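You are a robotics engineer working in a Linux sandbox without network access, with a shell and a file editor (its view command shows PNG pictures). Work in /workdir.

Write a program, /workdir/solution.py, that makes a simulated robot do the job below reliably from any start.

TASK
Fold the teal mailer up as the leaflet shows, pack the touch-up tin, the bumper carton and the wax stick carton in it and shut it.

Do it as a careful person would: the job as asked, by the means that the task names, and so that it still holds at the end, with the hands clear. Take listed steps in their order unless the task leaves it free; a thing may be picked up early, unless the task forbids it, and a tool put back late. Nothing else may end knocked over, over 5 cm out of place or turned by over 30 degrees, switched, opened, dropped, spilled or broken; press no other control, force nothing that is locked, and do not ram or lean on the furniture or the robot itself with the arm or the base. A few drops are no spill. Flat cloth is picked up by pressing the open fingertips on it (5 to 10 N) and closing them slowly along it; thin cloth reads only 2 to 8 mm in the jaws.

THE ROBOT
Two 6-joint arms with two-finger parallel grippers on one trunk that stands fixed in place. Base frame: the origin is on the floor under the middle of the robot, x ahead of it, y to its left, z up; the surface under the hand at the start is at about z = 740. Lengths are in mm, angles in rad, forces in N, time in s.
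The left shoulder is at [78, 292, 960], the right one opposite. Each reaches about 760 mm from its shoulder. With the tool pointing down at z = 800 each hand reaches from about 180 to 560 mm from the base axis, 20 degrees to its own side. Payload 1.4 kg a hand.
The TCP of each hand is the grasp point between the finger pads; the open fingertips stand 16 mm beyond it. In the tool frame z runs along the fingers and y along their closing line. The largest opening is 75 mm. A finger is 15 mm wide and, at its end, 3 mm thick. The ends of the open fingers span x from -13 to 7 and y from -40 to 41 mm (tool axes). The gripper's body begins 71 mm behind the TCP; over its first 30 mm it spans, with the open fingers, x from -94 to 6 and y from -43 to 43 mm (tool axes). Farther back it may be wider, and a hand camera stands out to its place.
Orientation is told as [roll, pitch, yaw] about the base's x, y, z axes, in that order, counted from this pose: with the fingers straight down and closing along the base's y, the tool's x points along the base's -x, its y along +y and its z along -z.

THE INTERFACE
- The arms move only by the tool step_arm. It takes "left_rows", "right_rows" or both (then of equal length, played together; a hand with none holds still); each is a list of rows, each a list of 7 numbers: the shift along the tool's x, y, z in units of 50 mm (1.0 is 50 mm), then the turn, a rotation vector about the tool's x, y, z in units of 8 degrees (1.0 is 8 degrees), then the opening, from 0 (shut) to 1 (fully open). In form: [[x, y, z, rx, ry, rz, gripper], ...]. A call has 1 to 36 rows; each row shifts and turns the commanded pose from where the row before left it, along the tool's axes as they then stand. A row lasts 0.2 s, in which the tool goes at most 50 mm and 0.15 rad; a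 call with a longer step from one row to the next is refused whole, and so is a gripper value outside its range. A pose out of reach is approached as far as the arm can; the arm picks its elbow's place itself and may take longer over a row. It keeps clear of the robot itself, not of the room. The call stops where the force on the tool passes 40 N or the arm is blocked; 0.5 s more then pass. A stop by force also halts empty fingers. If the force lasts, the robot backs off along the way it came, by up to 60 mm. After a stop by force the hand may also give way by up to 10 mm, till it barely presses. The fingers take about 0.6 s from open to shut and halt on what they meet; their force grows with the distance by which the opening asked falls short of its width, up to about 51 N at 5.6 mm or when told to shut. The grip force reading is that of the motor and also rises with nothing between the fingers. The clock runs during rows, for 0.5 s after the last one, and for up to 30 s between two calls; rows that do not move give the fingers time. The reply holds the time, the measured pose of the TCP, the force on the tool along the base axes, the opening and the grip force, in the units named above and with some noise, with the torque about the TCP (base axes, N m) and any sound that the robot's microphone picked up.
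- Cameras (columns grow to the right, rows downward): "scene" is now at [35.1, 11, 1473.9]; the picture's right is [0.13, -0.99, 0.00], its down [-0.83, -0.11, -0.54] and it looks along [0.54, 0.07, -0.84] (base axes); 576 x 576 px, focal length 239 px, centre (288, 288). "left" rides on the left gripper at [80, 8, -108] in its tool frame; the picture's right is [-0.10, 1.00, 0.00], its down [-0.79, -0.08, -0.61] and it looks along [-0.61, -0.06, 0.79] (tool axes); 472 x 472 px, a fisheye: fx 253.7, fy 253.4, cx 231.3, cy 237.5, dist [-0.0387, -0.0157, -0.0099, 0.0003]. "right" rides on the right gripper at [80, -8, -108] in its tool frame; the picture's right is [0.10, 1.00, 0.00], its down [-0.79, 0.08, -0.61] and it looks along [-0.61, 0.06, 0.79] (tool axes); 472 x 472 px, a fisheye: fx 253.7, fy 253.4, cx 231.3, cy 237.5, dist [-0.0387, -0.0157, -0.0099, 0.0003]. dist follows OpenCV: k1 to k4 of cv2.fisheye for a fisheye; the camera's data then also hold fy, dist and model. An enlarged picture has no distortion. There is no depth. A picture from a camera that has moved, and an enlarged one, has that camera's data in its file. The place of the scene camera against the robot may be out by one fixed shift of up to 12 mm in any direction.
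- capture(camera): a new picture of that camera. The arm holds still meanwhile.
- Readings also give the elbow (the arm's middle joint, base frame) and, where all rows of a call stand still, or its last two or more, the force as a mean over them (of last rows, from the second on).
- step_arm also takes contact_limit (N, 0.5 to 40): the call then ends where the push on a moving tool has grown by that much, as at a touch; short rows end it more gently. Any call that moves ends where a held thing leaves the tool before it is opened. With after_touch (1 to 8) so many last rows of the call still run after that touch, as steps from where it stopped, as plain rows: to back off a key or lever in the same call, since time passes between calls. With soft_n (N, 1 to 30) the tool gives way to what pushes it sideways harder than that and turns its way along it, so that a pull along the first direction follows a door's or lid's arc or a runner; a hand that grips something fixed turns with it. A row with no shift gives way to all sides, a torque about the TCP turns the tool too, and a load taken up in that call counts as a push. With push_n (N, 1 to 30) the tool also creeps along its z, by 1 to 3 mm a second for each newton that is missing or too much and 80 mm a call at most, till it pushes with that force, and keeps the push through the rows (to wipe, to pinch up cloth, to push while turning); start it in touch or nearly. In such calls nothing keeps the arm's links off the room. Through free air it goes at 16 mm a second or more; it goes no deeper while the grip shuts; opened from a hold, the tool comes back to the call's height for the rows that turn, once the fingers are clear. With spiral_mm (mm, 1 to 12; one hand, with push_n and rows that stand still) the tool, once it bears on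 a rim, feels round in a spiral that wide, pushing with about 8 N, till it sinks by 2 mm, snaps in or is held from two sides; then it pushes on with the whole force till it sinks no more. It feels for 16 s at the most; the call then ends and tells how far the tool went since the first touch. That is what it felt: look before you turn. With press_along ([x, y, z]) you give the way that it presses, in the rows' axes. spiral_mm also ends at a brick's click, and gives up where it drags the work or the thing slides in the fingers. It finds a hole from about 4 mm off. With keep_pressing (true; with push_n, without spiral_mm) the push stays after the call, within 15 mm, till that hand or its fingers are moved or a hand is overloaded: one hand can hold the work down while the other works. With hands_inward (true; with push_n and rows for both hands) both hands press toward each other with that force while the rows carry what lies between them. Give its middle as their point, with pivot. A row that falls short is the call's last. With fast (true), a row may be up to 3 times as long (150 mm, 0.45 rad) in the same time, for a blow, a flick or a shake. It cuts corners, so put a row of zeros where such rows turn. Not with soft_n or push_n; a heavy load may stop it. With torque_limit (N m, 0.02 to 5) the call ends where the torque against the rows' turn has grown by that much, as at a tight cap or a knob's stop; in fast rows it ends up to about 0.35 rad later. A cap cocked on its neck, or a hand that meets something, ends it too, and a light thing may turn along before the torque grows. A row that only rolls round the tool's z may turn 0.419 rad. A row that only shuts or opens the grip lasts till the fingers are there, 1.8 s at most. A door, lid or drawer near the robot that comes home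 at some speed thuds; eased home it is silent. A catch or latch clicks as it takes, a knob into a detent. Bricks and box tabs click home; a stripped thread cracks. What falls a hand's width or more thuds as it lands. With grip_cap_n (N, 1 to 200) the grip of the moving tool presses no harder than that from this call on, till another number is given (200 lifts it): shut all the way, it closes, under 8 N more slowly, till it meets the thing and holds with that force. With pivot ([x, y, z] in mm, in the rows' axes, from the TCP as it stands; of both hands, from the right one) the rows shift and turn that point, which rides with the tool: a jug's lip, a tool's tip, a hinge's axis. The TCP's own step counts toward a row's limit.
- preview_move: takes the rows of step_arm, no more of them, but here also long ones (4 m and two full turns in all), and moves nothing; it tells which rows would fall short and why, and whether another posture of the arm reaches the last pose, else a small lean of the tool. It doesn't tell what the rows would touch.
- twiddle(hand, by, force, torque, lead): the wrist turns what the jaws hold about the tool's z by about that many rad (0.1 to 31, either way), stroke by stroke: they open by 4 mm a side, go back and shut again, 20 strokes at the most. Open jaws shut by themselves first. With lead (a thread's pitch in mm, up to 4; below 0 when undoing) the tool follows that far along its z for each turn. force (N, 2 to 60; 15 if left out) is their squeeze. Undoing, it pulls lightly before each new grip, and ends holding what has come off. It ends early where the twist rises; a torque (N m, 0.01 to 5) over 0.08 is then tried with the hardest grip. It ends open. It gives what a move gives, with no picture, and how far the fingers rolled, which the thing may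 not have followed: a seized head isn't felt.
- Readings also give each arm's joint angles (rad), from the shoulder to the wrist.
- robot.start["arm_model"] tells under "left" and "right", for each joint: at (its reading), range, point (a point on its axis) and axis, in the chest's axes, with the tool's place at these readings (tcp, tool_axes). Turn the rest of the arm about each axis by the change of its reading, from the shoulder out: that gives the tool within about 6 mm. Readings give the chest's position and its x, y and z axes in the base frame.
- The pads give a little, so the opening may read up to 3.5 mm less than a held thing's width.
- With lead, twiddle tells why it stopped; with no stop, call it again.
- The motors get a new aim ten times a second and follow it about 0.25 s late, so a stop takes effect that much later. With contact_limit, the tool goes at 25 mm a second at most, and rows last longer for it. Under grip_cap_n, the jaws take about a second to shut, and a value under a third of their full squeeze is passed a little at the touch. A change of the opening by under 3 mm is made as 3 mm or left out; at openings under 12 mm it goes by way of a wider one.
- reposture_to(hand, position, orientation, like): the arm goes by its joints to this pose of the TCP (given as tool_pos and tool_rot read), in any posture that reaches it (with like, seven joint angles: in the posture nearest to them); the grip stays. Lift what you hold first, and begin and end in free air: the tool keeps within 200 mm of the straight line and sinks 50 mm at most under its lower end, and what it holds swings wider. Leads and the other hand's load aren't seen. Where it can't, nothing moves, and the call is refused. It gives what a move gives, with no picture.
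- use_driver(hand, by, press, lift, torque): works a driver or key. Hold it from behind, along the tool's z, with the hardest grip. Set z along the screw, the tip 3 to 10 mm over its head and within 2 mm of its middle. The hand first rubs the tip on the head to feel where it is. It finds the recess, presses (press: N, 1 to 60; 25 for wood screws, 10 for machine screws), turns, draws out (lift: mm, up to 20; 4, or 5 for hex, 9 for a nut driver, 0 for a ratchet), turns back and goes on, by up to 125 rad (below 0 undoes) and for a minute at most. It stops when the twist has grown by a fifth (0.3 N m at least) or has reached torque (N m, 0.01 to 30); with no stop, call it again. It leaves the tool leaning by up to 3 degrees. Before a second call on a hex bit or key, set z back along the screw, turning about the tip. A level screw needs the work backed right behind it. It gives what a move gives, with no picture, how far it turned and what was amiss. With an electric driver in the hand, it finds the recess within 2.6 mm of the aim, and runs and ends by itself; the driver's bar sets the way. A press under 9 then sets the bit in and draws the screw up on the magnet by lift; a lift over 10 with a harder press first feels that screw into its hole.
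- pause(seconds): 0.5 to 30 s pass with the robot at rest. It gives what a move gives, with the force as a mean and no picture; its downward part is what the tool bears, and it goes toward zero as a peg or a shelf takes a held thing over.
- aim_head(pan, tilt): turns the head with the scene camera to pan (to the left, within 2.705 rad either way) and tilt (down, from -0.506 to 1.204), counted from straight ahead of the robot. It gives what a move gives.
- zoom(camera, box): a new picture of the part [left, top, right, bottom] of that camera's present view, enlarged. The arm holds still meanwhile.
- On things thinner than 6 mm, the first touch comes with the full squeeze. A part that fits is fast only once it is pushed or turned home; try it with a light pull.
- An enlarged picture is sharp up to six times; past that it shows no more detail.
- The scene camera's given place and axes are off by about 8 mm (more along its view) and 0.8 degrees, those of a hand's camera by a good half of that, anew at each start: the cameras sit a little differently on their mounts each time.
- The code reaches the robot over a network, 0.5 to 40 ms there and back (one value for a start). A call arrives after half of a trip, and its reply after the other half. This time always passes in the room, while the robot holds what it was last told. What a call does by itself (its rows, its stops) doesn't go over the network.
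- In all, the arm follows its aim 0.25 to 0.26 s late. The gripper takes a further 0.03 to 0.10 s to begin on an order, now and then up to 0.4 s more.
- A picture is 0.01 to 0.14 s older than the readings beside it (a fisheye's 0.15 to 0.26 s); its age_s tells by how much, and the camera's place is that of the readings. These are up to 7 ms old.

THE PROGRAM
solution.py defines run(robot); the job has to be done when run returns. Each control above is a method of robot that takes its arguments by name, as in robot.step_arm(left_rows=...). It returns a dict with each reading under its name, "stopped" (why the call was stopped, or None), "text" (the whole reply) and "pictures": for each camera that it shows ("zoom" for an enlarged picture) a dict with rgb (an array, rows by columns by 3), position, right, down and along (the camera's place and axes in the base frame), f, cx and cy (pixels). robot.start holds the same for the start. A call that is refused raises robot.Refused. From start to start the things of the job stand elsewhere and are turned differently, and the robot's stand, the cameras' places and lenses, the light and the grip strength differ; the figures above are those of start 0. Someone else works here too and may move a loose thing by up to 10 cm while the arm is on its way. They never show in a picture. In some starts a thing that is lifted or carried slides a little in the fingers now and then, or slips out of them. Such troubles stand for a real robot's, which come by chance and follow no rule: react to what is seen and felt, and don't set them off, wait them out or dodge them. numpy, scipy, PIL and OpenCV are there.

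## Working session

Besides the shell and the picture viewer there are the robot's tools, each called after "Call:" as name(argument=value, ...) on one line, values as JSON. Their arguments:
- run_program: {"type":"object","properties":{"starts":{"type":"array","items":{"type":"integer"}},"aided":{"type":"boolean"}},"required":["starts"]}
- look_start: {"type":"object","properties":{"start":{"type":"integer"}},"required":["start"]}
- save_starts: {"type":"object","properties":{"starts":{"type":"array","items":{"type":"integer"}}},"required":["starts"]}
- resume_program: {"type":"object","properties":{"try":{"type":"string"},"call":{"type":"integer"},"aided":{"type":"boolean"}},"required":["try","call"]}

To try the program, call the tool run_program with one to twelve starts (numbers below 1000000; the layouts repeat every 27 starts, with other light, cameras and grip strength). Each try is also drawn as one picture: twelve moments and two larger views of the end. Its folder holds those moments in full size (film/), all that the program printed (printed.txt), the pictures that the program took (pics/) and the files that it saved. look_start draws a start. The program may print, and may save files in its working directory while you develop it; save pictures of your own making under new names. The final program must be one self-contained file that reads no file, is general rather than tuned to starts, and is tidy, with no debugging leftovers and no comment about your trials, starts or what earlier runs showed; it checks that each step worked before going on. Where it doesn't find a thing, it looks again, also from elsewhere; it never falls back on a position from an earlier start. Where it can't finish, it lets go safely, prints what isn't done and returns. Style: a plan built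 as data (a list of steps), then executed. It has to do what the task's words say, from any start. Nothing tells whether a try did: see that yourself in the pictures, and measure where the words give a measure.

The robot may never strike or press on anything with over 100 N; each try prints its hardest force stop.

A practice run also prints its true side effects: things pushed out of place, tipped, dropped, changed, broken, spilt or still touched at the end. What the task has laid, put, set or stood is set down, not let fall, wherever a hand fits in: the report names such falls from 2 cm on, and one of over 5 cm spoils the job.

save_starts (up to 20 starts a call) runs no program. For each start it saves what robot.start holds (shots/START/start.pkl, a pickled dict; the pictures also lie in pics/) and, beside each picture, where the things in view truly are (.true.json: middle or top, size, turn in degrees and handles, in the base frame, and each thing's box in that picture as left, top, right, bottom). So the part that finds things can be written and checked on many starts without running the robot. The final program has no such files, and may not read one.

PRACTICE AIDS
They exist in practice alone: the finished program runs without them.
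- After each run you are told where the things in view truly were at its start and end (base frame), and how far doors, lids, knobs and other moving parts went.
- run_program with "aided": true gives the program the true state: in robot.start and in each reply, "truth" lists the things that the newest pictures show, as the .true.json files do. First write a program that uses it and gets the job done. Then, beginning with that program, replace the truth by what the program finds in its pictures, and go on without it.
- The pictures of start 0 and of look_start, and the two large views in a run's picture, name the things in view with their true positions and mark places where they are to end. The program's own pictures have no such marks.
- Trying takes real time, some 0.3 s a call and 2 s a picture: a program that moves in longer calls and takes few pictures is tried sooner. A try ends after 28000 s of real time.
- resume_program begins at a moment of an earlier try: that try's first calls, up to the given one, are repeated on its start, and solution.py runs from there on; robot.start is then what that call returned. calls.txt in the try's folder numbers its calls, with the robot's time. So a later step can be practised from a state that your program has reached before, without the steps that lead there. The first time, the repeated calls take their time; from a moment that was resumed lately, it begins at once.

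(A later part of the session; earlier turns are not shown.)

```bash
cd /workdir && cat bot.py steps.py
```

```text
class Trouble(Exception): pass
TIP=A(2,0,16)
class Way:
    """a waypoint of the right hand in the mailer's frame (the left hand takes its mirror image)"""
    def __init__(s,p,R,g=None,f=None,tip=TIP,ang=None,step=25):
        s.p,s.R,s.g,s.f,s.tip,s.ang,s.step=A(*p),R,g,f,A(*tip),ang,step
    def of(s,h):
        m=A(SIDE[h],1,1); t=A(1,SIDE[h],1); R=m[:,None]*s.R*t
        return T(R,s.p*m-R@(s.tip*t)),s.tip*t,(A(*s.f)*m if s.f is not None else np.zeros(3))
class Arm:
    K=A(80,80,80,12,10,10)
    def lag(s):
        """how far each joint trails its command, going down and going up"""
        W,J,P=s.c.fk(s.qd); weight=np.zeros(6)
        for p,kg,n in((ap(W,(-35,0,-110)),1,6),(P[3],.6,3),(P[2],.9,2)): weight[:n]+=kg*9.81e-3*np.sum(np.cross(p-P,A(0,0,-1))*J[3:].T,1)[:n]
        rub=A(8.2,6.7,9.4,13.6,14.7,14.3)+A(0,2.6,2.3,7.7,15.8,0)*np.abs(weight); sag=A(0,.6,.3,3.5,11.4,0)*weight
        return (-rub-sag)/1000,(rub-sag)/1000
    def __init__(s,h,r):
        s.h=h; s.motor=Chain(r['arm_model'][h]); s.c=Chain(r['arm_model'][h]); s.read(r); s.mount=nominal_mount(h); s.calibrated=False
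        s.sent=s.now.copy(); s.home=s.qd=s.qc=s.q.copy(); s.off=np.zeros(6); s.g=s.gap/75; s.load=np.zeros(3); s.tip=TIP; s.short=0
    now=property(lambda s:s.c.fk(s.q)[0])
    want=property(lambda s:s.c.fk(s.qd)[0])
    def read(s,r):
        h=s.h; s.F=A(*r[h+'_wrist_force']); s.gap=r[h+'_finger_gap']
        s.q=s.motor.ik(T(rpy(r[h+'_tool_rot']),r[h+'_tool_pos']),np.array(r[h+'_joint angles'])[s.c.keep],clip=False)[0]
    def row(s,g):
        qc=s.qd+s.off
        if s.load.any():
            M,J,_=s.c.fk(s.qd); qc=qc+(J[:3].T@s.load+J[3:].T@np.cross(M[:3,:3]@s.tip,s.load))/1000/s.K
        s.qc=np.clip(qc,s.c.lim[:,0]+.01,s.c.lim[:,1]-.01); s.g=g
        return s.motor.fk(s.qc)[0],g
    def follow(s,M,g):
        q,e=s.c.ik(M,s.qd,s.tip); d=q-s.qd; s.qd=q; s.short=max(s.short,e)
        lo,hi=s.lag(); s.off=np.where(d>0,np.minimum(s.off+d*8,hi),np.maximum(s.off+d*8,lo))
        return s.row(g)
    def trim(s):
        e=s.qd-s.q; lag=s.off+e; lo,hi=s.lag()
        s.off=np.clip(np.where(e>.0012,np.maximum(lag,hi),np.where(e<-.0012,np.minimum(lag,lo),s.off)),lo*2,hi*2)
        return s.row(s.g)
    def parts(s): return armparts(s.h,s.c,s.q,s.gap)
class Bot:
    def __init__(s,robot):
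        s.robot=robot; s.r=robot.start; s.truth=s.r.get('truth',[]); s.a={h:Arm(h,s.r) for h in HANDS}; s.n=0; s.ang={h:0. for h in HINGES}; s.M=None; s.hold=None; s.items={}; s.packed=set(); s.clicks=0; s.foot=s.edge=None
        s.x=np.zeros(21); s.P=np.diag(np.r_[1,1,.01,np.tile(np.r_[A(.7,1,1,3,3,4)*D,6,4,3],2)]**2)
    def place(s,M,mm=15,deg=3):
        s.M=M; s.P[:3]=0; s.P[:,:3]=0; s.unsure(mm,deg)
    def unsure(s,mm,deg): s.P[:3,:3]+=np.diag(A(mm,mm,deg*D)**2)
    def where(s,h): a=s.a[h]; return ap(inv(s.M)@a.now,a.tip)*A(SIDE[h],1,1)
    def miss(s,h): a=s.a[h]; return s.M[:3,:3].T@(ap(a.now,a.tip)-ap(a.want,a.tip))*A(SIDE[h],1,1)
    def take(s,r):
        s.n+=1; s.r=r; s.truth=r.get('truth',s.truth); s.clicks=getattr(s,'clicks',0)+str(r.get('heard','')).count('click')
        for a in s.a.values(): a.read(r)
        trace(s)
    def play(s,aims,**how):
        """sends the hands through their lists of commanded poses"""
        n=len(next(iter(aims.values()))); i=0
        while i<n:
            rows={h:[] for h in aims}; at={h:[s.a[h].sent] for h in aims}; index=[]
            while i<n and len(index)<36:
                d={h:inv(at[h][-1])@aims[h][i][0] for h in aims}; k=math.ceil(max(max(norm(x[:3,3])/49,norm(rv(x[:3,:3]))/.148,.1) for x in d.values()))
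                for h,x in d.items():
                    t=x[:3,3]/k; w=rv(x[:3,:3])/k; at[h].append(at[h][-1]@T(vr(w),t)); rows[h].append([*map(float,t/50),*map(float,w/(8*D)),float(np.clip(aims[h][i][1],0,1))])
                index.append(i); i+=k==1
            r=s.robot.step_arm(**{h+'_rows':x for h,x in rows.items()},**how); s.take(r); stop=r['stopped']
            short={h:re.search(r'row (\d+):.*?short by ([\d.]+) mm and ([\d.]+) rad',r.get(h+' hand out of reach, approached as far as the arm can','')) for h in aims}
            last=min([int(m[1]) for m in short.values() if m]+[len(index)])
            for h in aims:
                a=s.a[h]; M,N=at[h][last-1:last+1]; m=short[h]
                if m and int(m[1])==last: d=inv(M)@N; t,w=norm(d[:3,3]),norm(rv(d[:3,:3])); N=mix(M,N,max(1-(float(m[2])/t if t>100*w else float(m[3])/(w+1e-9)),0))
                a.sent=a.motor.fk(a.q)[0] if stop else N
            if stop and 'left the tool' in stop: i=min(index[int(re.search(r'row (\d+)',stop)[1])-1]+1,n-1)
            elif stop or any(short.values()):
                for h in aims: a=s.a[h]; a.qd=a.q.copy(); a.off=a.motor.ik(a.sent,a.q,clip=False)[0]-a.q; a.load=np.zeros(3)
                raise Trouble('a hand was held up')
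    def go(s,h,*ways,hold=1,trim=0,frame=None,**how):
        """h: a hand, 'both', or {hand: waypoints}"""
        ways=h if isinstance(h,dict) else {k:ways for k in(HANDS if h=='both' else (h,))}
        rows={k:[] for k in ways}; F=s.M if frame is None else frame
        for i in range(max(map(len,ways.values()))):
            legs={}; n=1
            for k,w in ways.items():
                w=w[min(i,len(w)-1)]; a=s.a[k]; N,tip,f=w.of(k); N=F@N; d=inv(a.want)@N
                n=max(n,math.ceil(norm(ap(d,tip)-tip)/w.step-.01),math.ceil(norm(rv(d[:3,:3]))/D/6-.01)); a.tip=tip
                legs[k]=(a.want@T(p=tip),N@T(p=tip),a.g,a.g if w.g is None else w.g,a.load,F[:3,:3]@f,dict(s.ang),w.ang or {})
            for j in range(1,n+1):
                t=j/n
                for k,(M,N,g0,g1,f0,f1,a0,a1) in legs.items():
                    a=s.a[k]; a.load=f0+(f1-f0)*t; rows[k].append(a.follow(mix(M,N,t)@T(p=-a.tip),g0+(g1-g0)*t))
                    for c,x in a1.items():
                        c=c if c in a0 else k+' '+c; s.ang[c]=a0[c]+(x-a0[c])*t
                planned(s)
        for k in ways: rows[k]+=[s.a[k].row(s.a[k].g) for _ in range(hold)]
        for k in ways:
            if s.a[k].short>2: log('UNREACH',k,round(s.a[k].short),s.a[k].qd/D)
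            s.a[k].short=0
        s.play(rows,**how)
        for i in range(trim):
            bad=[k for k in ways if norm(s.miss(k))>1]
            if not bad: break
            s.play({k:[s.a[k].trim()]*2 for k in bad})
    def wait(s,t): s.take(s.robot.pause(seconds=t))
    def picture(s,h):
        r=s.robot.capture(camera=h); s.n+=1; s.truth=r.get('truth',s.truth); return r['pictures'][h]
    def view(s,h,pic=None):
        a=s.a[h]; own=a.parts()
        return View(pic or s.picture(h),s.a[OTHER[h]].parts().values(),[v for k,v in own.items() if k[0]=='f' and k!='fore' or k in('rail','motor')],a.now@a.mount)
    def calibrate(s,h,pic):
        E,sharp,miss=find_mount(h,pic,nominal_mount(h))
        if sharp>.25 and miss<1.5: s.a[h].mount=E; s.a[h].calibrated=True
        log('mount',h,E[:3,3],round(sharp,2),round(miss,1))
    def sight(s,h,tag='',moved=1.5,pic=None,wide=False,**loose):
        """looks at the mailer with a hand's camera and corrects its place, its creases and the arm's joint errors"""
        a=s.a[h]; v=s.view(h,pic); L={c:(.5 if abs(x)<1 else 3) for c,x in s.ang.items()}
        for k,x in loose.items(): k=k.replace('_',' '); L[k if k in L else h+' '+k]=x
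        s.unsure(moved,moved/3); W,J,_=a.c.fk(a.q); Rt=v.pose[:3,:3].T; own=slice(3,12) if h=='left' else slice(12,21)
        def twist(p): return np.block([[Rt,-Rt@skew(v.pose[:3,3]-p)],[0*Rt,Rt]])
        H=np.zeros((6,21)); H[:,:3]=twist(s.M[:3,3])[:,[0,1,5]]; H[:,own]=-twist(W[:3,3])@np.c_[J,np.eye(6,3)]
        play=twist(ap(W,TIP))*A(1.3,1.3,1.3,.4*D,.4*D,.4*D); S=H@s.P@H.T+play@play.T
        G=inv(v.pose)@s.M; ang=dict(s.ang); r=refine(v,G,ang,L,S); start=None
        if wide and (X:=search(v,ang,s.M,80,15)) is not None:
            t=refine(v,G,ang,L,S,inv(v.pose)@X)
            if t['count']>r['count']: r,start=t,inv(v.pose)@X
        for c in HINGES:
            if L[c]>3 and r['good'][c]<.7*r['seen'][c]+4:
                span=np.arange(max(s.ang[c]-4*L[c],-3 if s.ang[c]>=0 else -70),min(s.ang[c]+4*L[c],178),2.5); guess=dict(ang,**{c:span[scan(v,r['G'],r['ang'],c,span).argmax()]})
                t=refine(v,G,guess,L,S,start)
                if t['count']>r['count']+3: r,ang=t,guess
        old=s.where(h); r['ok']=r['count']>40 and r['share']>.45
        if r['ok']:
            K=s.P@H.T@inv(S); dx=K@r['x']; s.P=s.P-K@(S-r['C'])@K.T; s.x+=dx; s.M=flat(*(s.M[:2,3]+dx[:2]),yaw_of(s.M)+dx[2]/D)
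            for b,x in zip(s.a.values(),dx[3:].reshape(2,9)): b.c.bias=b.c.bias+x[:6]; b.c.shift=b.c.shift+x[6:]
            a.c.shift=s.x[own][6:]; a.c.shift=a.c.shift+ap(s.M@inv(a.mount@r['G']),a.tip)-ap(a.now,a.tip)
            for c in HINGES:
                if L[c]>1 and r['sure'][c]<.7*L[c]: s.ang[c]=r['ang'][c]
        sighted(s,h,v,r,old,tag)
        if not r['ok']: raise Trouble('lost sight of the mailer')
        return r
    def posed(s,h,way,frame):
        """the parts of the arm at a waypoint, or None if it is out of reach or too near the robot's stand"""
        a=s.a[h]; N,tip,_=way.of(h); q,e=a.c.ik(frame@N,a.home,tip); P=np.vstack([V for k,V in armparts(h,a.c,q,75).items() if k!='upper'])
        return P if e<1 and not((P[:,0]<197)&(P[:,2]<920)).any() else None
PARK=Way((260,300,170),ori(270,10,150))
def park(b,h='both'): b.go(h,PARK,frame=DESK)
def anchor(b,h,p,R,gap,force=22,over=90,spread=0):
    """presses the mailer onto the table with the fingertips; spreading them props its front wall up from inside"""
    up=-R[:,2]; b.go(h,Way(A(*p,0)+up*over,R,gap/75),Way(A(*p,0)+up*25,R),hold=2); b.sight(h,'anchor'); b.go(h,Way(A(*p,3)+up*6,R,step=8),hold=0)
    if spread: b.go(h,Way((*p,8),R,spread/75,step=2),hold=2,trim=1); b.ang.update({k:min(b.ang[k],85) for k in('front','back')})
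    b.go(h,*[Way((*p,2),R,f=(0,0,-force*t*t),step=3) for t in np.linspace(.2,1,9)]); b.hold=(h,p,R,force); b.gap=gap; b.over=over; tell(b,f'held {b.a[h].F}',h)
def let_go(b,over=None):
    h,p,R,force=b.hold; over=over or b.over; up=-R[:,2]; b.go(h,*[Way((*p,2),R,f=(0,0,-force*t*t)) for t in np.linspace(.8,.2,5)],Way((*p,6),R),Way((*p,10),R,getattr(b,'gap',44)/75,step=2),Way(A(*p,0)+up*over,R)); b.hold=None
def braced(b,h,*ways,**k):
    """moves a hand while the one that holds the mailer down pushes back against it"""
    if not b.hold: return b.go(h,*ways,**k)
    o,p,R,force=b.hold
    return b.go({h:ways,o:[Way((*p,2),R,f=(.4*w.f[0],-.4*w.f[1],-force) if w.f is not None else (0,0,-force)) for w in ways]},**k)
def named(h,n): return n if n in PANELS else h+' '+n
def spot(b,h,panel,p,**ang):
    """where a point of the flat blank is, in the right hand's terms"""
    m=A(SIDE[h],1,1); return ap(fold(dict(b.ang,**{named(h,k):x for k,x in ang.items()}))[named(h,panel)],A(*p,0)[:3]*m)*m
def lift(b,h,panels,edge,goal,top=62,finger=-1,tilt=0,lean=8,wide=75,first=90):
    """bends a flat panel up by its edge: the inner face of an open finger bears on the edge, always along the panel"""
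    panel=panels[-1]; _,o,d,outline=PANELS[named('right',panel)]; d=A(*d,0); r=(A(*edge)-o)@d[:2]+len(panels)-1; hinge=A(*edge,0)-r*d; out=math.atan2(d[1],d[0])/D
    up=A(0,0,1); moved=2; need=1.05*np.ptp(np.array(outline)@A(d[1],-d[0]))/r; deep=0
    def W(a,x=0,z=0,push=0,bend=0,down=0,**k):
        c,s=cs(a); e=c*d+s*up; R=ori(out+90*finger,lean+deep,out+180)@ry(-np.interp(a,(10,40),(0,tilt)))
        gap=min(wide,np.interp(a,(20,60),(75,55)))
        return Way(hinge+(r+x)*e+(z-1+min(a/5,2))*up,R,gap/75,-push*e+bend*(c*up-s*d)-down*up,(3,gap/2*finger,16-deep),**k)
    def height(): return spot(b,h,panel,edge)[2]-MID
    b.go(h,W(0,9,90))
    for attempt in range(6):
        deep=0; b.go(h,W(0,12,19+height()),hold=2); b.sight(h,'lift',moved=moved,**{p:12 if p==panel else 3 for p in panels}); now=max(math.asin(height()/r)/D,0); tell(b,f'bend {height():.0f}')
        if height()>goal: return b.go(h,W(0,20,100))
        down=4*(now<3); deep=0 if down else min(height(),9); firm=8 if deep<5 else 5; end=top if deep>4 else min(top,first)
        b.go(h,W(now,7,8,step=7),W(now,7,down=down/2,step=3),W(now,7,down=down),trim=0 if down else 2)
        braced(b,h,*[W(now,7-7*t,0,(firm+.75*down)*t,0,down) for t in np.linspace(0,1,9)[1:]]); tell(b,'in',h)
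        braced(b,h,W(now,0,0,firm+down/2,0,down/2),W(now,0,0,firm,0,down/4),hold=0); moved=2
        for lo,hi in itertools.pairwise(np.linspace(now,end,math.ceil((end-now)/24)+1)):
            braced(b,h,*[W(a,0,0,firm,need*min((a-now)/15,1),step=4,ang={panel:a}) for a in np.linspace(lo,hi,5)[1:]],hold=0); a=hi; b.picture(h); tell(b,round(a),h)
            if b.miss(h)@(cs(a)[0]*d+cs(a)[1]*up)<-18: moved=5; break
        else: b.wait(2)
        rest=max(now,(a-12)*.5); braced(b,h,W(a,0,0,4,need),W(a,0),W(a,10+deep,step=8),W(a/2,14+deep,ang={panel:rest}))
    raise Trouble('the edge would not come up')
def wing_way(back,r=24,below=0,gap=3,f=0,base=0,w=33,**k):
    """the fingers round the raised wing of the lid; base is how far the base stands up from the front crease"""
    give=min(back/3,5); X=T(p=(0,-56.4,MID))@T(rx(base))@T(p=(0,56.4,-MID))@fold({'back':back-give,'lid':give,'right wing':w})['right wing']
    c,s=cs(np.interp(back+base,(0,30,100),(-15,5,45))); y=X[:3,2]; z=X[:3,:3]@A(-c,-s,0)
    return Way(ap(X,(92.4+r,186,-MID-below)),np.c_[np.cross(y,z),y,z],gap/75*(gap>3),y*f,(3,-gap/2,16),**k)
def take_wing(b,h):
    """slips a finger under the raised wing and pinches it lightly"""
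    a=b.ang['back']; b.go(h,wing_way(a,110,0,40,w=45),wing_way(a,85,14,40),hold=2); b.sight(h,'wing',wing=8,**({'back':6} if a>5 else {})); a=b.ang['back']+b.ang['lid']; room=min(a/3,10)
    b.go(h,wing_way(a,66,7+room+60*math.sin(max(33-b.ang[h+' wing'],0)*D),40,step=8),wing_way(a,40,6+room,40,step=6),*[wing_way(a,24,3+room*t,g,step=4) for t,g in((1,40),(.6,26),(.1,12))]); tell(b,'under',h)
    b.go(h,wing_way(a),hold=6,grip_cap_n=12); b.picture(h); tell(b,'pinched',h)
    if b.a[h].gap<1: raise Trouble('the wing is not between the fingers')
def leave_wing(b,h,a,**loose):
    b.go(h,wing_way(a,24,6,20),wing_way(a,24,12,36),hold=2,grip_cap_n=200); b.go(h,wing_way(a,100,14,40,ang={'wing':32}),hold=2); b.sight(h,'rest',back=10,lid=6,wing=8,**loose); tell(b,'rest')
def raise_back(b,h,top):
    """swings the lid and the back wall up by a wing of the lid"""
    take_wing(b,h); now=b.ang['back']; rest=top*.47
    b.go(h,*[wing_way(a,f=2,step=10,ang={'back':a,'wing':33}) for a in np.linspace(now,top,16)[1:]]); b.picture(h); tell(b,top,h)
    b.wait(3); b.go(h,*[wing_way(a,ang={'back':a}) for a in np.linspace(top,rest,6)[1:]]); leave_wing(b,h,rest)
def raise_front(b,h,top):
    """the front wall is held flat while the rest of the blank swings up round its crease; laid down again, it stands up"""
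    take_wing(b,h); back=b.ang['back']; rest=top*.5
    for lo,hi in((0,25),(25,top)): b.go(h,*[wing_way(back-min(a/3,6),f=1.5,base=a,step=10) for a in np.linspace(lo,hi,7)[1:]]); b.picture(h); tell(b,hi,h)
    snap(b); b.wait(4); b.go(h,*[wing_way(back,base=a) for a in np.linspace(top,rest+4,4)[1:]]); let_go(b); b.held=None; b.go(OTHER[h],READY)
    b.go(h,*[wing_way(back,base=a,step=10) for a in np.linspace(rest+4,0,6)[1:]]); b.ang['front']=rest; leave_wing(b,h,back,moved=6,front=10)
def back_way(a,off=0,u=78,**k):
    r=np.interp(a,(0,40,120,150),(128,120,120,105)); c,s=cs(a); yaw=np.interp(a,(0,15,50,90,150),(-22,-18,-5,5,0)); off=off+5
    return Way((u,56.5+r*c+off*s,max(5,r*s-off*c)),rz(yaw)@ori(270,56,180),0,**k)
def press_wall(b,h,wall,u,R,goal=165):
    """presses a wall that lies folded over the base down hard, so that its crease sets at a right angle"""
    sv=1 if wall=='back' else -1
    def W(a,f): c,s=cs(a); return Way((u,sv*(56.4+57*c+4.5*s),57*s-4.5*c),R,0,(0,-sv*min(.6*f,4),-f))
    def reached(): p=b.where(h); return math.atan2(p[2]-MID-3,sv*p[1]-56.4)/D
    b.go(h,*[W(a,f) for a,f in zip(np.linspace(141,150,12),np.linspace(3,23,12))],hold=10); tell(b,f'{reached():.0f}',h)
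    for f in(25.5,26.5,28,30):
        b.go(h,W(152,f),hold=12); b.picture(h); tell(b,f'{f} {reached():.0f} {b.a[h].F}',h)
        if reached()>goal: break
    b.wait(3); b.ang.update({f'{k} {wall} ear':np.interp(reached(),(145,154,166),(0,-15,-41)) for k in HANDS}); b.go(h,*[W(152,f*t) for t in(.8,.6,.4,.2)],W(145,0))
def crease_back(b,h):
    """a shut finger bends the back wall over by the lid, then slides down onto the wall and presses it"""
    def W(a,r,u,R,f=0,**k): c,s=cs(a); return Way((u,56.5+r*c+5*s,r*s-5*c),R,0,(0,-s*f,c*f),step=12,**k)
    over=((114,115,78,ori(295,45,195)),(131,100,62,ori(305,30,215)),(139,80,48,ori(310,18,240)),(142,60,40,ori(310,18,245)))
    now=b.ang['back']
    b.go(h,back_way(now,15,200),back_way(now,15,170),hold=2); b.sight(h,'lid',back=8); now=b.ang['back']; b.go(h,back_way(now,15))
    b.go(h,*[back_way(a,ang={'back':a}) for a in np.linspace(now,100,6)[1:]]); tell(b,100,h)
    for x in over: b.go(h,W(*x,f=2*(x[1]>90),ang={'back':x[0]}),hold=0); b.picture(h); tell(b,x[0],h)
    press_wall(b,h,'back',40,over[-1][-1]); snap(b)
    b.go(h,*[W(x[0]-5,*x[1:],ang={'back':x[0]-5}) for x in over[::-1]],back_way(100,ang={'back':96}),back_way(84),back_way(84,0,180),hold=2); b.sight(h,'rest',back=10,lid=6,**{k+'_back_ear':12 for k in HANDS}); tell(b,'rest')
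def push_wing(b,h,r,**goal):
    """pushes the lid back by one of its wings"""
    R=ori(350,48,112); now={k:b.ang[named(h,k)] for k in goal}
    def W(t,off=0,out=0,**k):
        ang={c:now[c]+(x-now[c])*t for c,x in goal.items()}
        return Way(spot(b,h,'wing',(92.4+r,186,MID+4+off),**ang)+A(out,0,0),R,0,ang=ang if t else None,**k)
    b.go(h,W(0,25,70),W(0,22),hold=2); b.sight(h,'wing',back=4,lid=3,wing=6); now={k:b.ang[named(h,k)] for k in goal}
    b.go(h,W(0,4),*[W(t,step=8) for t in(.25,.5,.75,1)],hold=5); b.picture(h); tell(b,'pushed',h)
    b.go(h,W(.5,step=10),W(0,15),hold=2); b.ang.update({named(h,k):x*.7+now[k]*.3 for k,x in goal.items()}); b.sight(h,'rest',back=8,lid=5,wing=12); tell(b,'rest')
def flatten_wing(b,h): push_wing(b,h,45,wing=-32,lid=-6)
def lean_lid(b,h): push_wing(b,h,25,back=72,wing=20)
def crease_front(b,h,u=-20):
    """a shut finger takes the lifted front wall by its edge, bends it over and presses it down until its crease has set"""
    def W(a,off=0,f=0,**k):
        c,s=cs(a); C,S=cs(max(a,90)); off+=4.5; R=ori(350,np.interp(a,(60,140),(7,22)),np.interp(a,(60,140),(90,125)))
        return Way((u,-56.4-69*c+12*C-off*S,max(69*s-12*S-off*C,4)),R,0,(0,f*s,f*c),**k)
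    w=W(b.ang['front'],8); b.go(h,Way(w.p+A(0,0,90),w.R,0),Way(w.p+A(0,0,30),w.R),hold=2); b.sight(h,'front',front=8); now=b.ang['front']
    b.go(h,W(now,8,step=8),W(now))
    for lo,hi in((now,90),(90,140)):
        if lo<hi: braced(b,h,*[W(a,f=3,step=10,ang={'front':a}) for a in np.linspace(lo,hi,8)[1:]]); tell(b,hi,h)
    press_wall(b,h,'front',u,W(140).R)
    braced(b,h,*[W(a,ang={'front':max(a,96)}) for a in np.linspace(145,82,6)[1:]]); w=W(82,5); b.go(h,Way(w.p+A(0,0,60),w.R),hold=2); b.sight(h,'rest',front=8,**{k+'_front_ear':12 for k in HANDS}); tell(b,'rest')
EAR_POSES={'front':((275,58,178),(270,58,172),(270,58,165),(275,58,170)),'back':((280,58,180),(272,58,148),(270,56,110),(270,54,100))}
def fold_ear(b,h,wall,top=155,secs=3):
    """a shut finger sweeps an ear round its crease, far enough that it springs back to a right angle"""
    ear=wall+' ear'; sv,z=(1,29) if wall=='back' else (-1,22)
    def W(a,off=0,up=0,f=0,**k):
        r=np.interp(a,(0,90,140),(44,33,42))
        X=fold({wall:b.ang[wall],'right '+ear:a})['right '+ear]
        R=ori(*[np.interp(a,(0,45,90,150),c) for c in zip(*EAR_POSES[wall])]); off+=np.interp(a,(-45,0),(8,0))
        return Way(ap(X,(100+r,sv*(56.4+z),-MID-4-off))-R[:,2]*up,R,0,X[:3,2]*f,**k)
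    now=b.ang[h+' '+ear]; b.go(h,W(now,12,up=130),W(now,12,up=55),hold=2); b.sight(h,'ear',**{ear:6,wall:4}); tell(b,'over',h)
    b.go(h,W(now,12,step=12))
    for lo,hi in((now,min(now+50,50)),(min(now+50,50),90),(90,top)):
        b.go(h,*[W(a,f=1.2*(a>100),step=8,ang={ear:a}) for a in np.linspace(lo,hi,6)[1:]]); b.picture(h); tell(b,hi,h)
    b.wait(secs); rest=top*.57
    b.go(h,*[W(a,step=10,ang={ear:max(a,rest)}) for a in np.linspace(top,rest-10,6)[1:]],W(rest-10,6,up=40),W(rest-10,6,up=70),hold=2); b.sight(h,'rest',**{ear:10,wall:4}); tell(b,'rest')
def firmly(b,h,ways,more=None,most=5):
    """goes through the waypoints one by one, leaning harder on whatever holds the hand back"""
    more=np.zeros(3) if more is None else more
    for w in ways:
        w.f=more+(0 if w.f is None else A(*w.f)); braced(b,h,w,hold=0); more[:]=np.clip(more-.15*b.miss(h),-most,most)
def roll_side(b,h,v=-8):
    """raises a side wall; one finger then holds it up while the other turns the inner wall over the ears, and the two pinch its tabs home"""
    def state(outer,bend): top=np.interp(bend,(40,55,125,140),(8,15,80,88)); return {'outer':outer,'top':top,'inner':bend-top}
    def point(outer,bend,s,off=0): return ap(fold({'right '+k:x for k,x in state(outer,bend).items()})['right inner'],(179.2+s,v,-MID-off))
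    def W(p,lean,gap,f=(0,0),**k): return Way(p,ry(lean)@ori(270,30,90),gap/75,(-f[0],0,-f[1]),(2,gap/2,16),**k)
    def rising(outer,s,gap,bend=40): return W(point(outer,bend,s,1),57,gap,2.5*cs(65-outer)*(1,-1),step=8,ang=state(outer,bend))
    def turning(bend,s):
        p=point(90,bend,s); d=p-A(104.8,v,min(np.interp(bend,(55,125),(60,54)),p[2]))
        f=np.interp(bend,(55,90,125,150,180),(4,2.5,2,1,0)),np.interp(bend,(55,90,125,150,180),(3,5.5,5,4,2))
        return W(p,math.atan2(d[2],-d[0])/D,norm(d)+np.interp(bend,(95,115),(3,0)),f,step=8,ang=state(90,bend))
    e=spot(b,h,'inner',(247.5,v)); more=np.zeros(3)
    b.go(h,W((290,v,90),57,0),W((270,v,20),57,0),W((e[0]+14,v,6),57,0,step=10),W((max(e[0]-e[2],200),v,6),57,0,step=6),W(point(0,50,30,1),57,0,step=5),W(point(0,50,13,1),57,0,step=5)); tell(b,'under',h)
    for name,path in(('up',[rising(*x) for x in((8,13,0),(20,13,0),(35,13,0),(50,13,0))]),('upright',[rising(*x) for x in((63,13,6),(74,14,16),(83,15,26,48))]+[turning(55,16)])):
        firmly(b,h,path,more); b.picture(h); tell(b,f'{name} {more}',h)
    for path in(((70,16),(81,16),(92,17)),((103,17),(114,18),(125,19),(135,22)),((139,33),(140,45),(141,48)),((153,48),(163,48))):
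        firmly(b,h,[turning(*x) for x in path],more); b.picture(h); tell(b,path[-1],h)
    R=ori(270,30,90); b.clicks=0
    for grip in(6,9,12):
        b.go(h,Way((98,v,28),R,20/75,step=3),Way((100,v,30),R,0),hold=5,grip_cap_n=200); st(b,h,'pinch')
        b.go(h,Way((100,v,30),R,14/75),hold=3); b.go(h,Way((100,v,30),R,0),hold=8,grip_cap_n=grip)
        for z,f in((26,.5),(22,1),(18,1.5)):
            if b.clicks<2: b.go(h,Way((100,v,z),R,0,(0,0,-f*grip),step=2),hold=4); st(b,h,z)
        b.go(h,Way((99,v,22),R,24/75),hold=3,grip_cap_n=200)
        if b.clicks>1: break
    else: raise Trouble('the tabs did not click')
    b.ang.update({h+' top':81.5,h+' inner':98,h+' front ear':90,h+' back ear':90,'front':90,'back':88})
    b.go(h,Way((99,v-40,100),R),hold=2); b.picture(h); tell(b,'rolled')
def straighten(b,h,wall,top=92):
    """pushes the front or back wall upright from outside"""
    sv=1 if wall=='back' else -1
    def W(a,off=0,up=0,f=0,**k):
        w=back_way(a,off,**k) if sv>0 else Way(ap(fold({wall:a})[wall],(90,-105,-MID-off-10)),ori(270,56,180),0,**k)
        w.p-=w.R[:,2]*up; w.f=(0,-sv*f,0); return w
    now=b.ang[wall]; b.go(h,W(now,14,150),W(now,14,100 if sv>0 else 60),hold=2); b.sight(h,'wall',**{wall:6}); now=b.ang[wall]
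    b.go(h,W(now,14),W(now)); firmly(b,h,[W(a,f=1.5,ang={wall:a}) for a in(*np.linspace(now,top,4)[1:],top)]); b.wait(2); b.picture(h); tell(b,'pushed',h)
    b.go(h,W(top),W(80,10,step=6),W(80,10,100 if sv>0 else 60),hold=2); b.sight(h,'rest',**{wall:6}); tell(b,'rest'); b.go(h,W(80,10,150))
def tuck_way(b,g,back=0,f=None,step=25,**ang):
    X=fold(dict(b.ang,**ang))['tuck']; z=-X[:3,:3]@A(*cs(50),0); y=X[:3,2]
    return Way(ap(X,(50,247,0))-back*z,np.c_[np.cross(y,z),y,z],g/75,f,ang=ang or None,step=step)
def hold_lid(b,h):
    """takes the upright tuck flap between the fingers and bears down on it"""
    b.go(h,tuck_way(b,50,150),tuck_way(b,50,85),hold=2); b.sight(h,'tuck',moved=3,lid=4,tuck=4)
    b.go(h,tuck_way(b,50),tuck_way(b,14),trim=1); b.go(h,tuck_way(b,0),hold=4); b.go(h,tuck_way(b,0,f=(0,0,-3)),tuck_way(b,0,f=(0,0,-6))); tell(b,'holding',h)
def release_lid(b,h): b.go(h,tuck_way(b,0),tuck_way(b,20),tuck_way(b,40),tuck_way(b,40,110))
def fold_wing(b,h,top=160):
    """a shut finger sweeps a wing of the lid round its crease, far enough that it springs back to a right angle"""
    def W(a,off=0,up=0,f=0,**k):
        X=fold(dict(b.ang,**{'right wing':a}))['right wing']; R=ori(*[np.interp(a,(0,45,90,150),c) for c in zip(*EAR_POSES['back'])])
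        return Way(ap(X,(92.4+np.interp(a,(0,90,140),(46,38,46)),186,-MID-4-off))-R[:,2]*up,R,0,X[:3,2]*f,**k)
    now=b.ang[h+' wing']; b.go(h,W(now,14,up=130),W(now,14,up=55),hold=2); b.sight(h,'wing',wing=6,lid=3); now=b.ang[h+' wing']; tell(b,'over',h)
    b.go(h,W(now,12,step=12))
    for lo,hi in((now,50),(50,100),(100,top)):
        b.go(h,*[W(a,f=2*(a>15),step=8,ang={'wing':a}) for a in np.linspace(lo,hi,6)[1:]]); b.picture(h); tell(b,hi,h)
    b.wait(3); rest=top*.58
    b.go(h,*[W(a,step=10,ang={'wing':max(a,rest)}) for a in np.linspace(top,rest-10,6)[1:]],W(rest-10,6,up=40),W(rest-10,6,up=70),hold=2); b.sight(h,'rest',wing=10,lid=3); tell(b,'rest')
def bend_tuck(b,h):
    """the hand that holds the tuck flap turns it round its crease"""
    for lid,t in((3,25),(4,55),(4,75),(4,88)): b.go(h,tuck_way(b,0,f=(0,0,-6),step=8,lid=lid,tuck=t)); b.picture(h); tell(b,t,h)
    b.wait(2); b.go(h,tuck_way(b,0,f=(0,0,-4),step=8,lid=4,tuck=65),tuck_way(b,0,step=8,lid=3,tuck=48)); release_lid(b,h); b.sight(h,'rest',moved=4,lid=6,tuck=8); tell(b,'rest')
def corner_way(b,lid,tuck,s,tilt,off=0,f=0,u=0,step=6):
    """one fingertip on the tuck flap, s from its crease, the other across the corner on the lid"""
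    X=fold(dict(b.ang,lid=lid,tuck=tuck)); R=rx(tilt)@ori(0,28,180); p=ap(X['tuck'],(u,235+s,-MID-off)); n=-X['lid'][:3,2]
    across=R[:,1]*np.sign(R[1,1]); gap=((ap(X['lid'],(u,235,-MID-off))-p)@n)/(across@n)
    return Way(p,R,min(gap,75)/75,R[:,2]*f,(2,-min(gap,75)/2*np.sign(R[1,1]),16),dict(lid=lid,tuck=tuck),step)
def shut_lid(b,h):
    """straddles the corner between lid and tuck flap, so that the opening sets their angle, and steers the flap in behind the front wall"""
    W=lambda *a,**k:corner_way(b,*a,**k); lid,t=b.ang['lid'],b.ang['tuck']
    w=W(lid,t,44,0,6); b.go(h,Way(w.p+A(0,0,50),w.R,w.g,tip=w.tip),w,hold=2); b.sight(h,'corner',lid=4,tuck=4)
    for x in((8,70,44,0),(16,85,44,0),(24,98,42,0),(32,108,40,2),(45,112,38,10),(57,112,35,20),(63,110,32,26),(68,108,31,30)):
        b.go(h,W(*x,f=3 if x[0]<50 else 5.5),hold=2); b.picture(h); tell(b,x,h)
    snap(b,(0,0,100),150)
    def L(lid,tilt,gap,f,off=0):
        R=rx(tilt)@ori(0,28,180); X=fold(dict(b.ang,lid=lid))['lid']
        return Way(ap(X,(0,200,-MID-off)),R,gap/75,X[:3,2]*f,(2,gap/2*np.sign(R[1,1]),16),dict(lid=lid),5)
    b.go(h,L(66,25,50,5),L(68,15,70,5),hold=2); b.picture(h); tell(b,'opened',h)
    for lid,f in((76,6),(84,6),(90,6),(92,7)): b.go(h,L(lid,5,70,f),hold=3); b.picture(h); tell(b,lid,h)
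    b.wait(3); b.go(h,L(90,5,70,4),L(90,5,70,0),L(90,5,70,0,10),L(90,5,70,0,60),hold=3); b.picture(h); tell(b,'off',h); snap(b,(0,0,70),150)
READY=Way((230,-30,190),ori(300,30,180))
```

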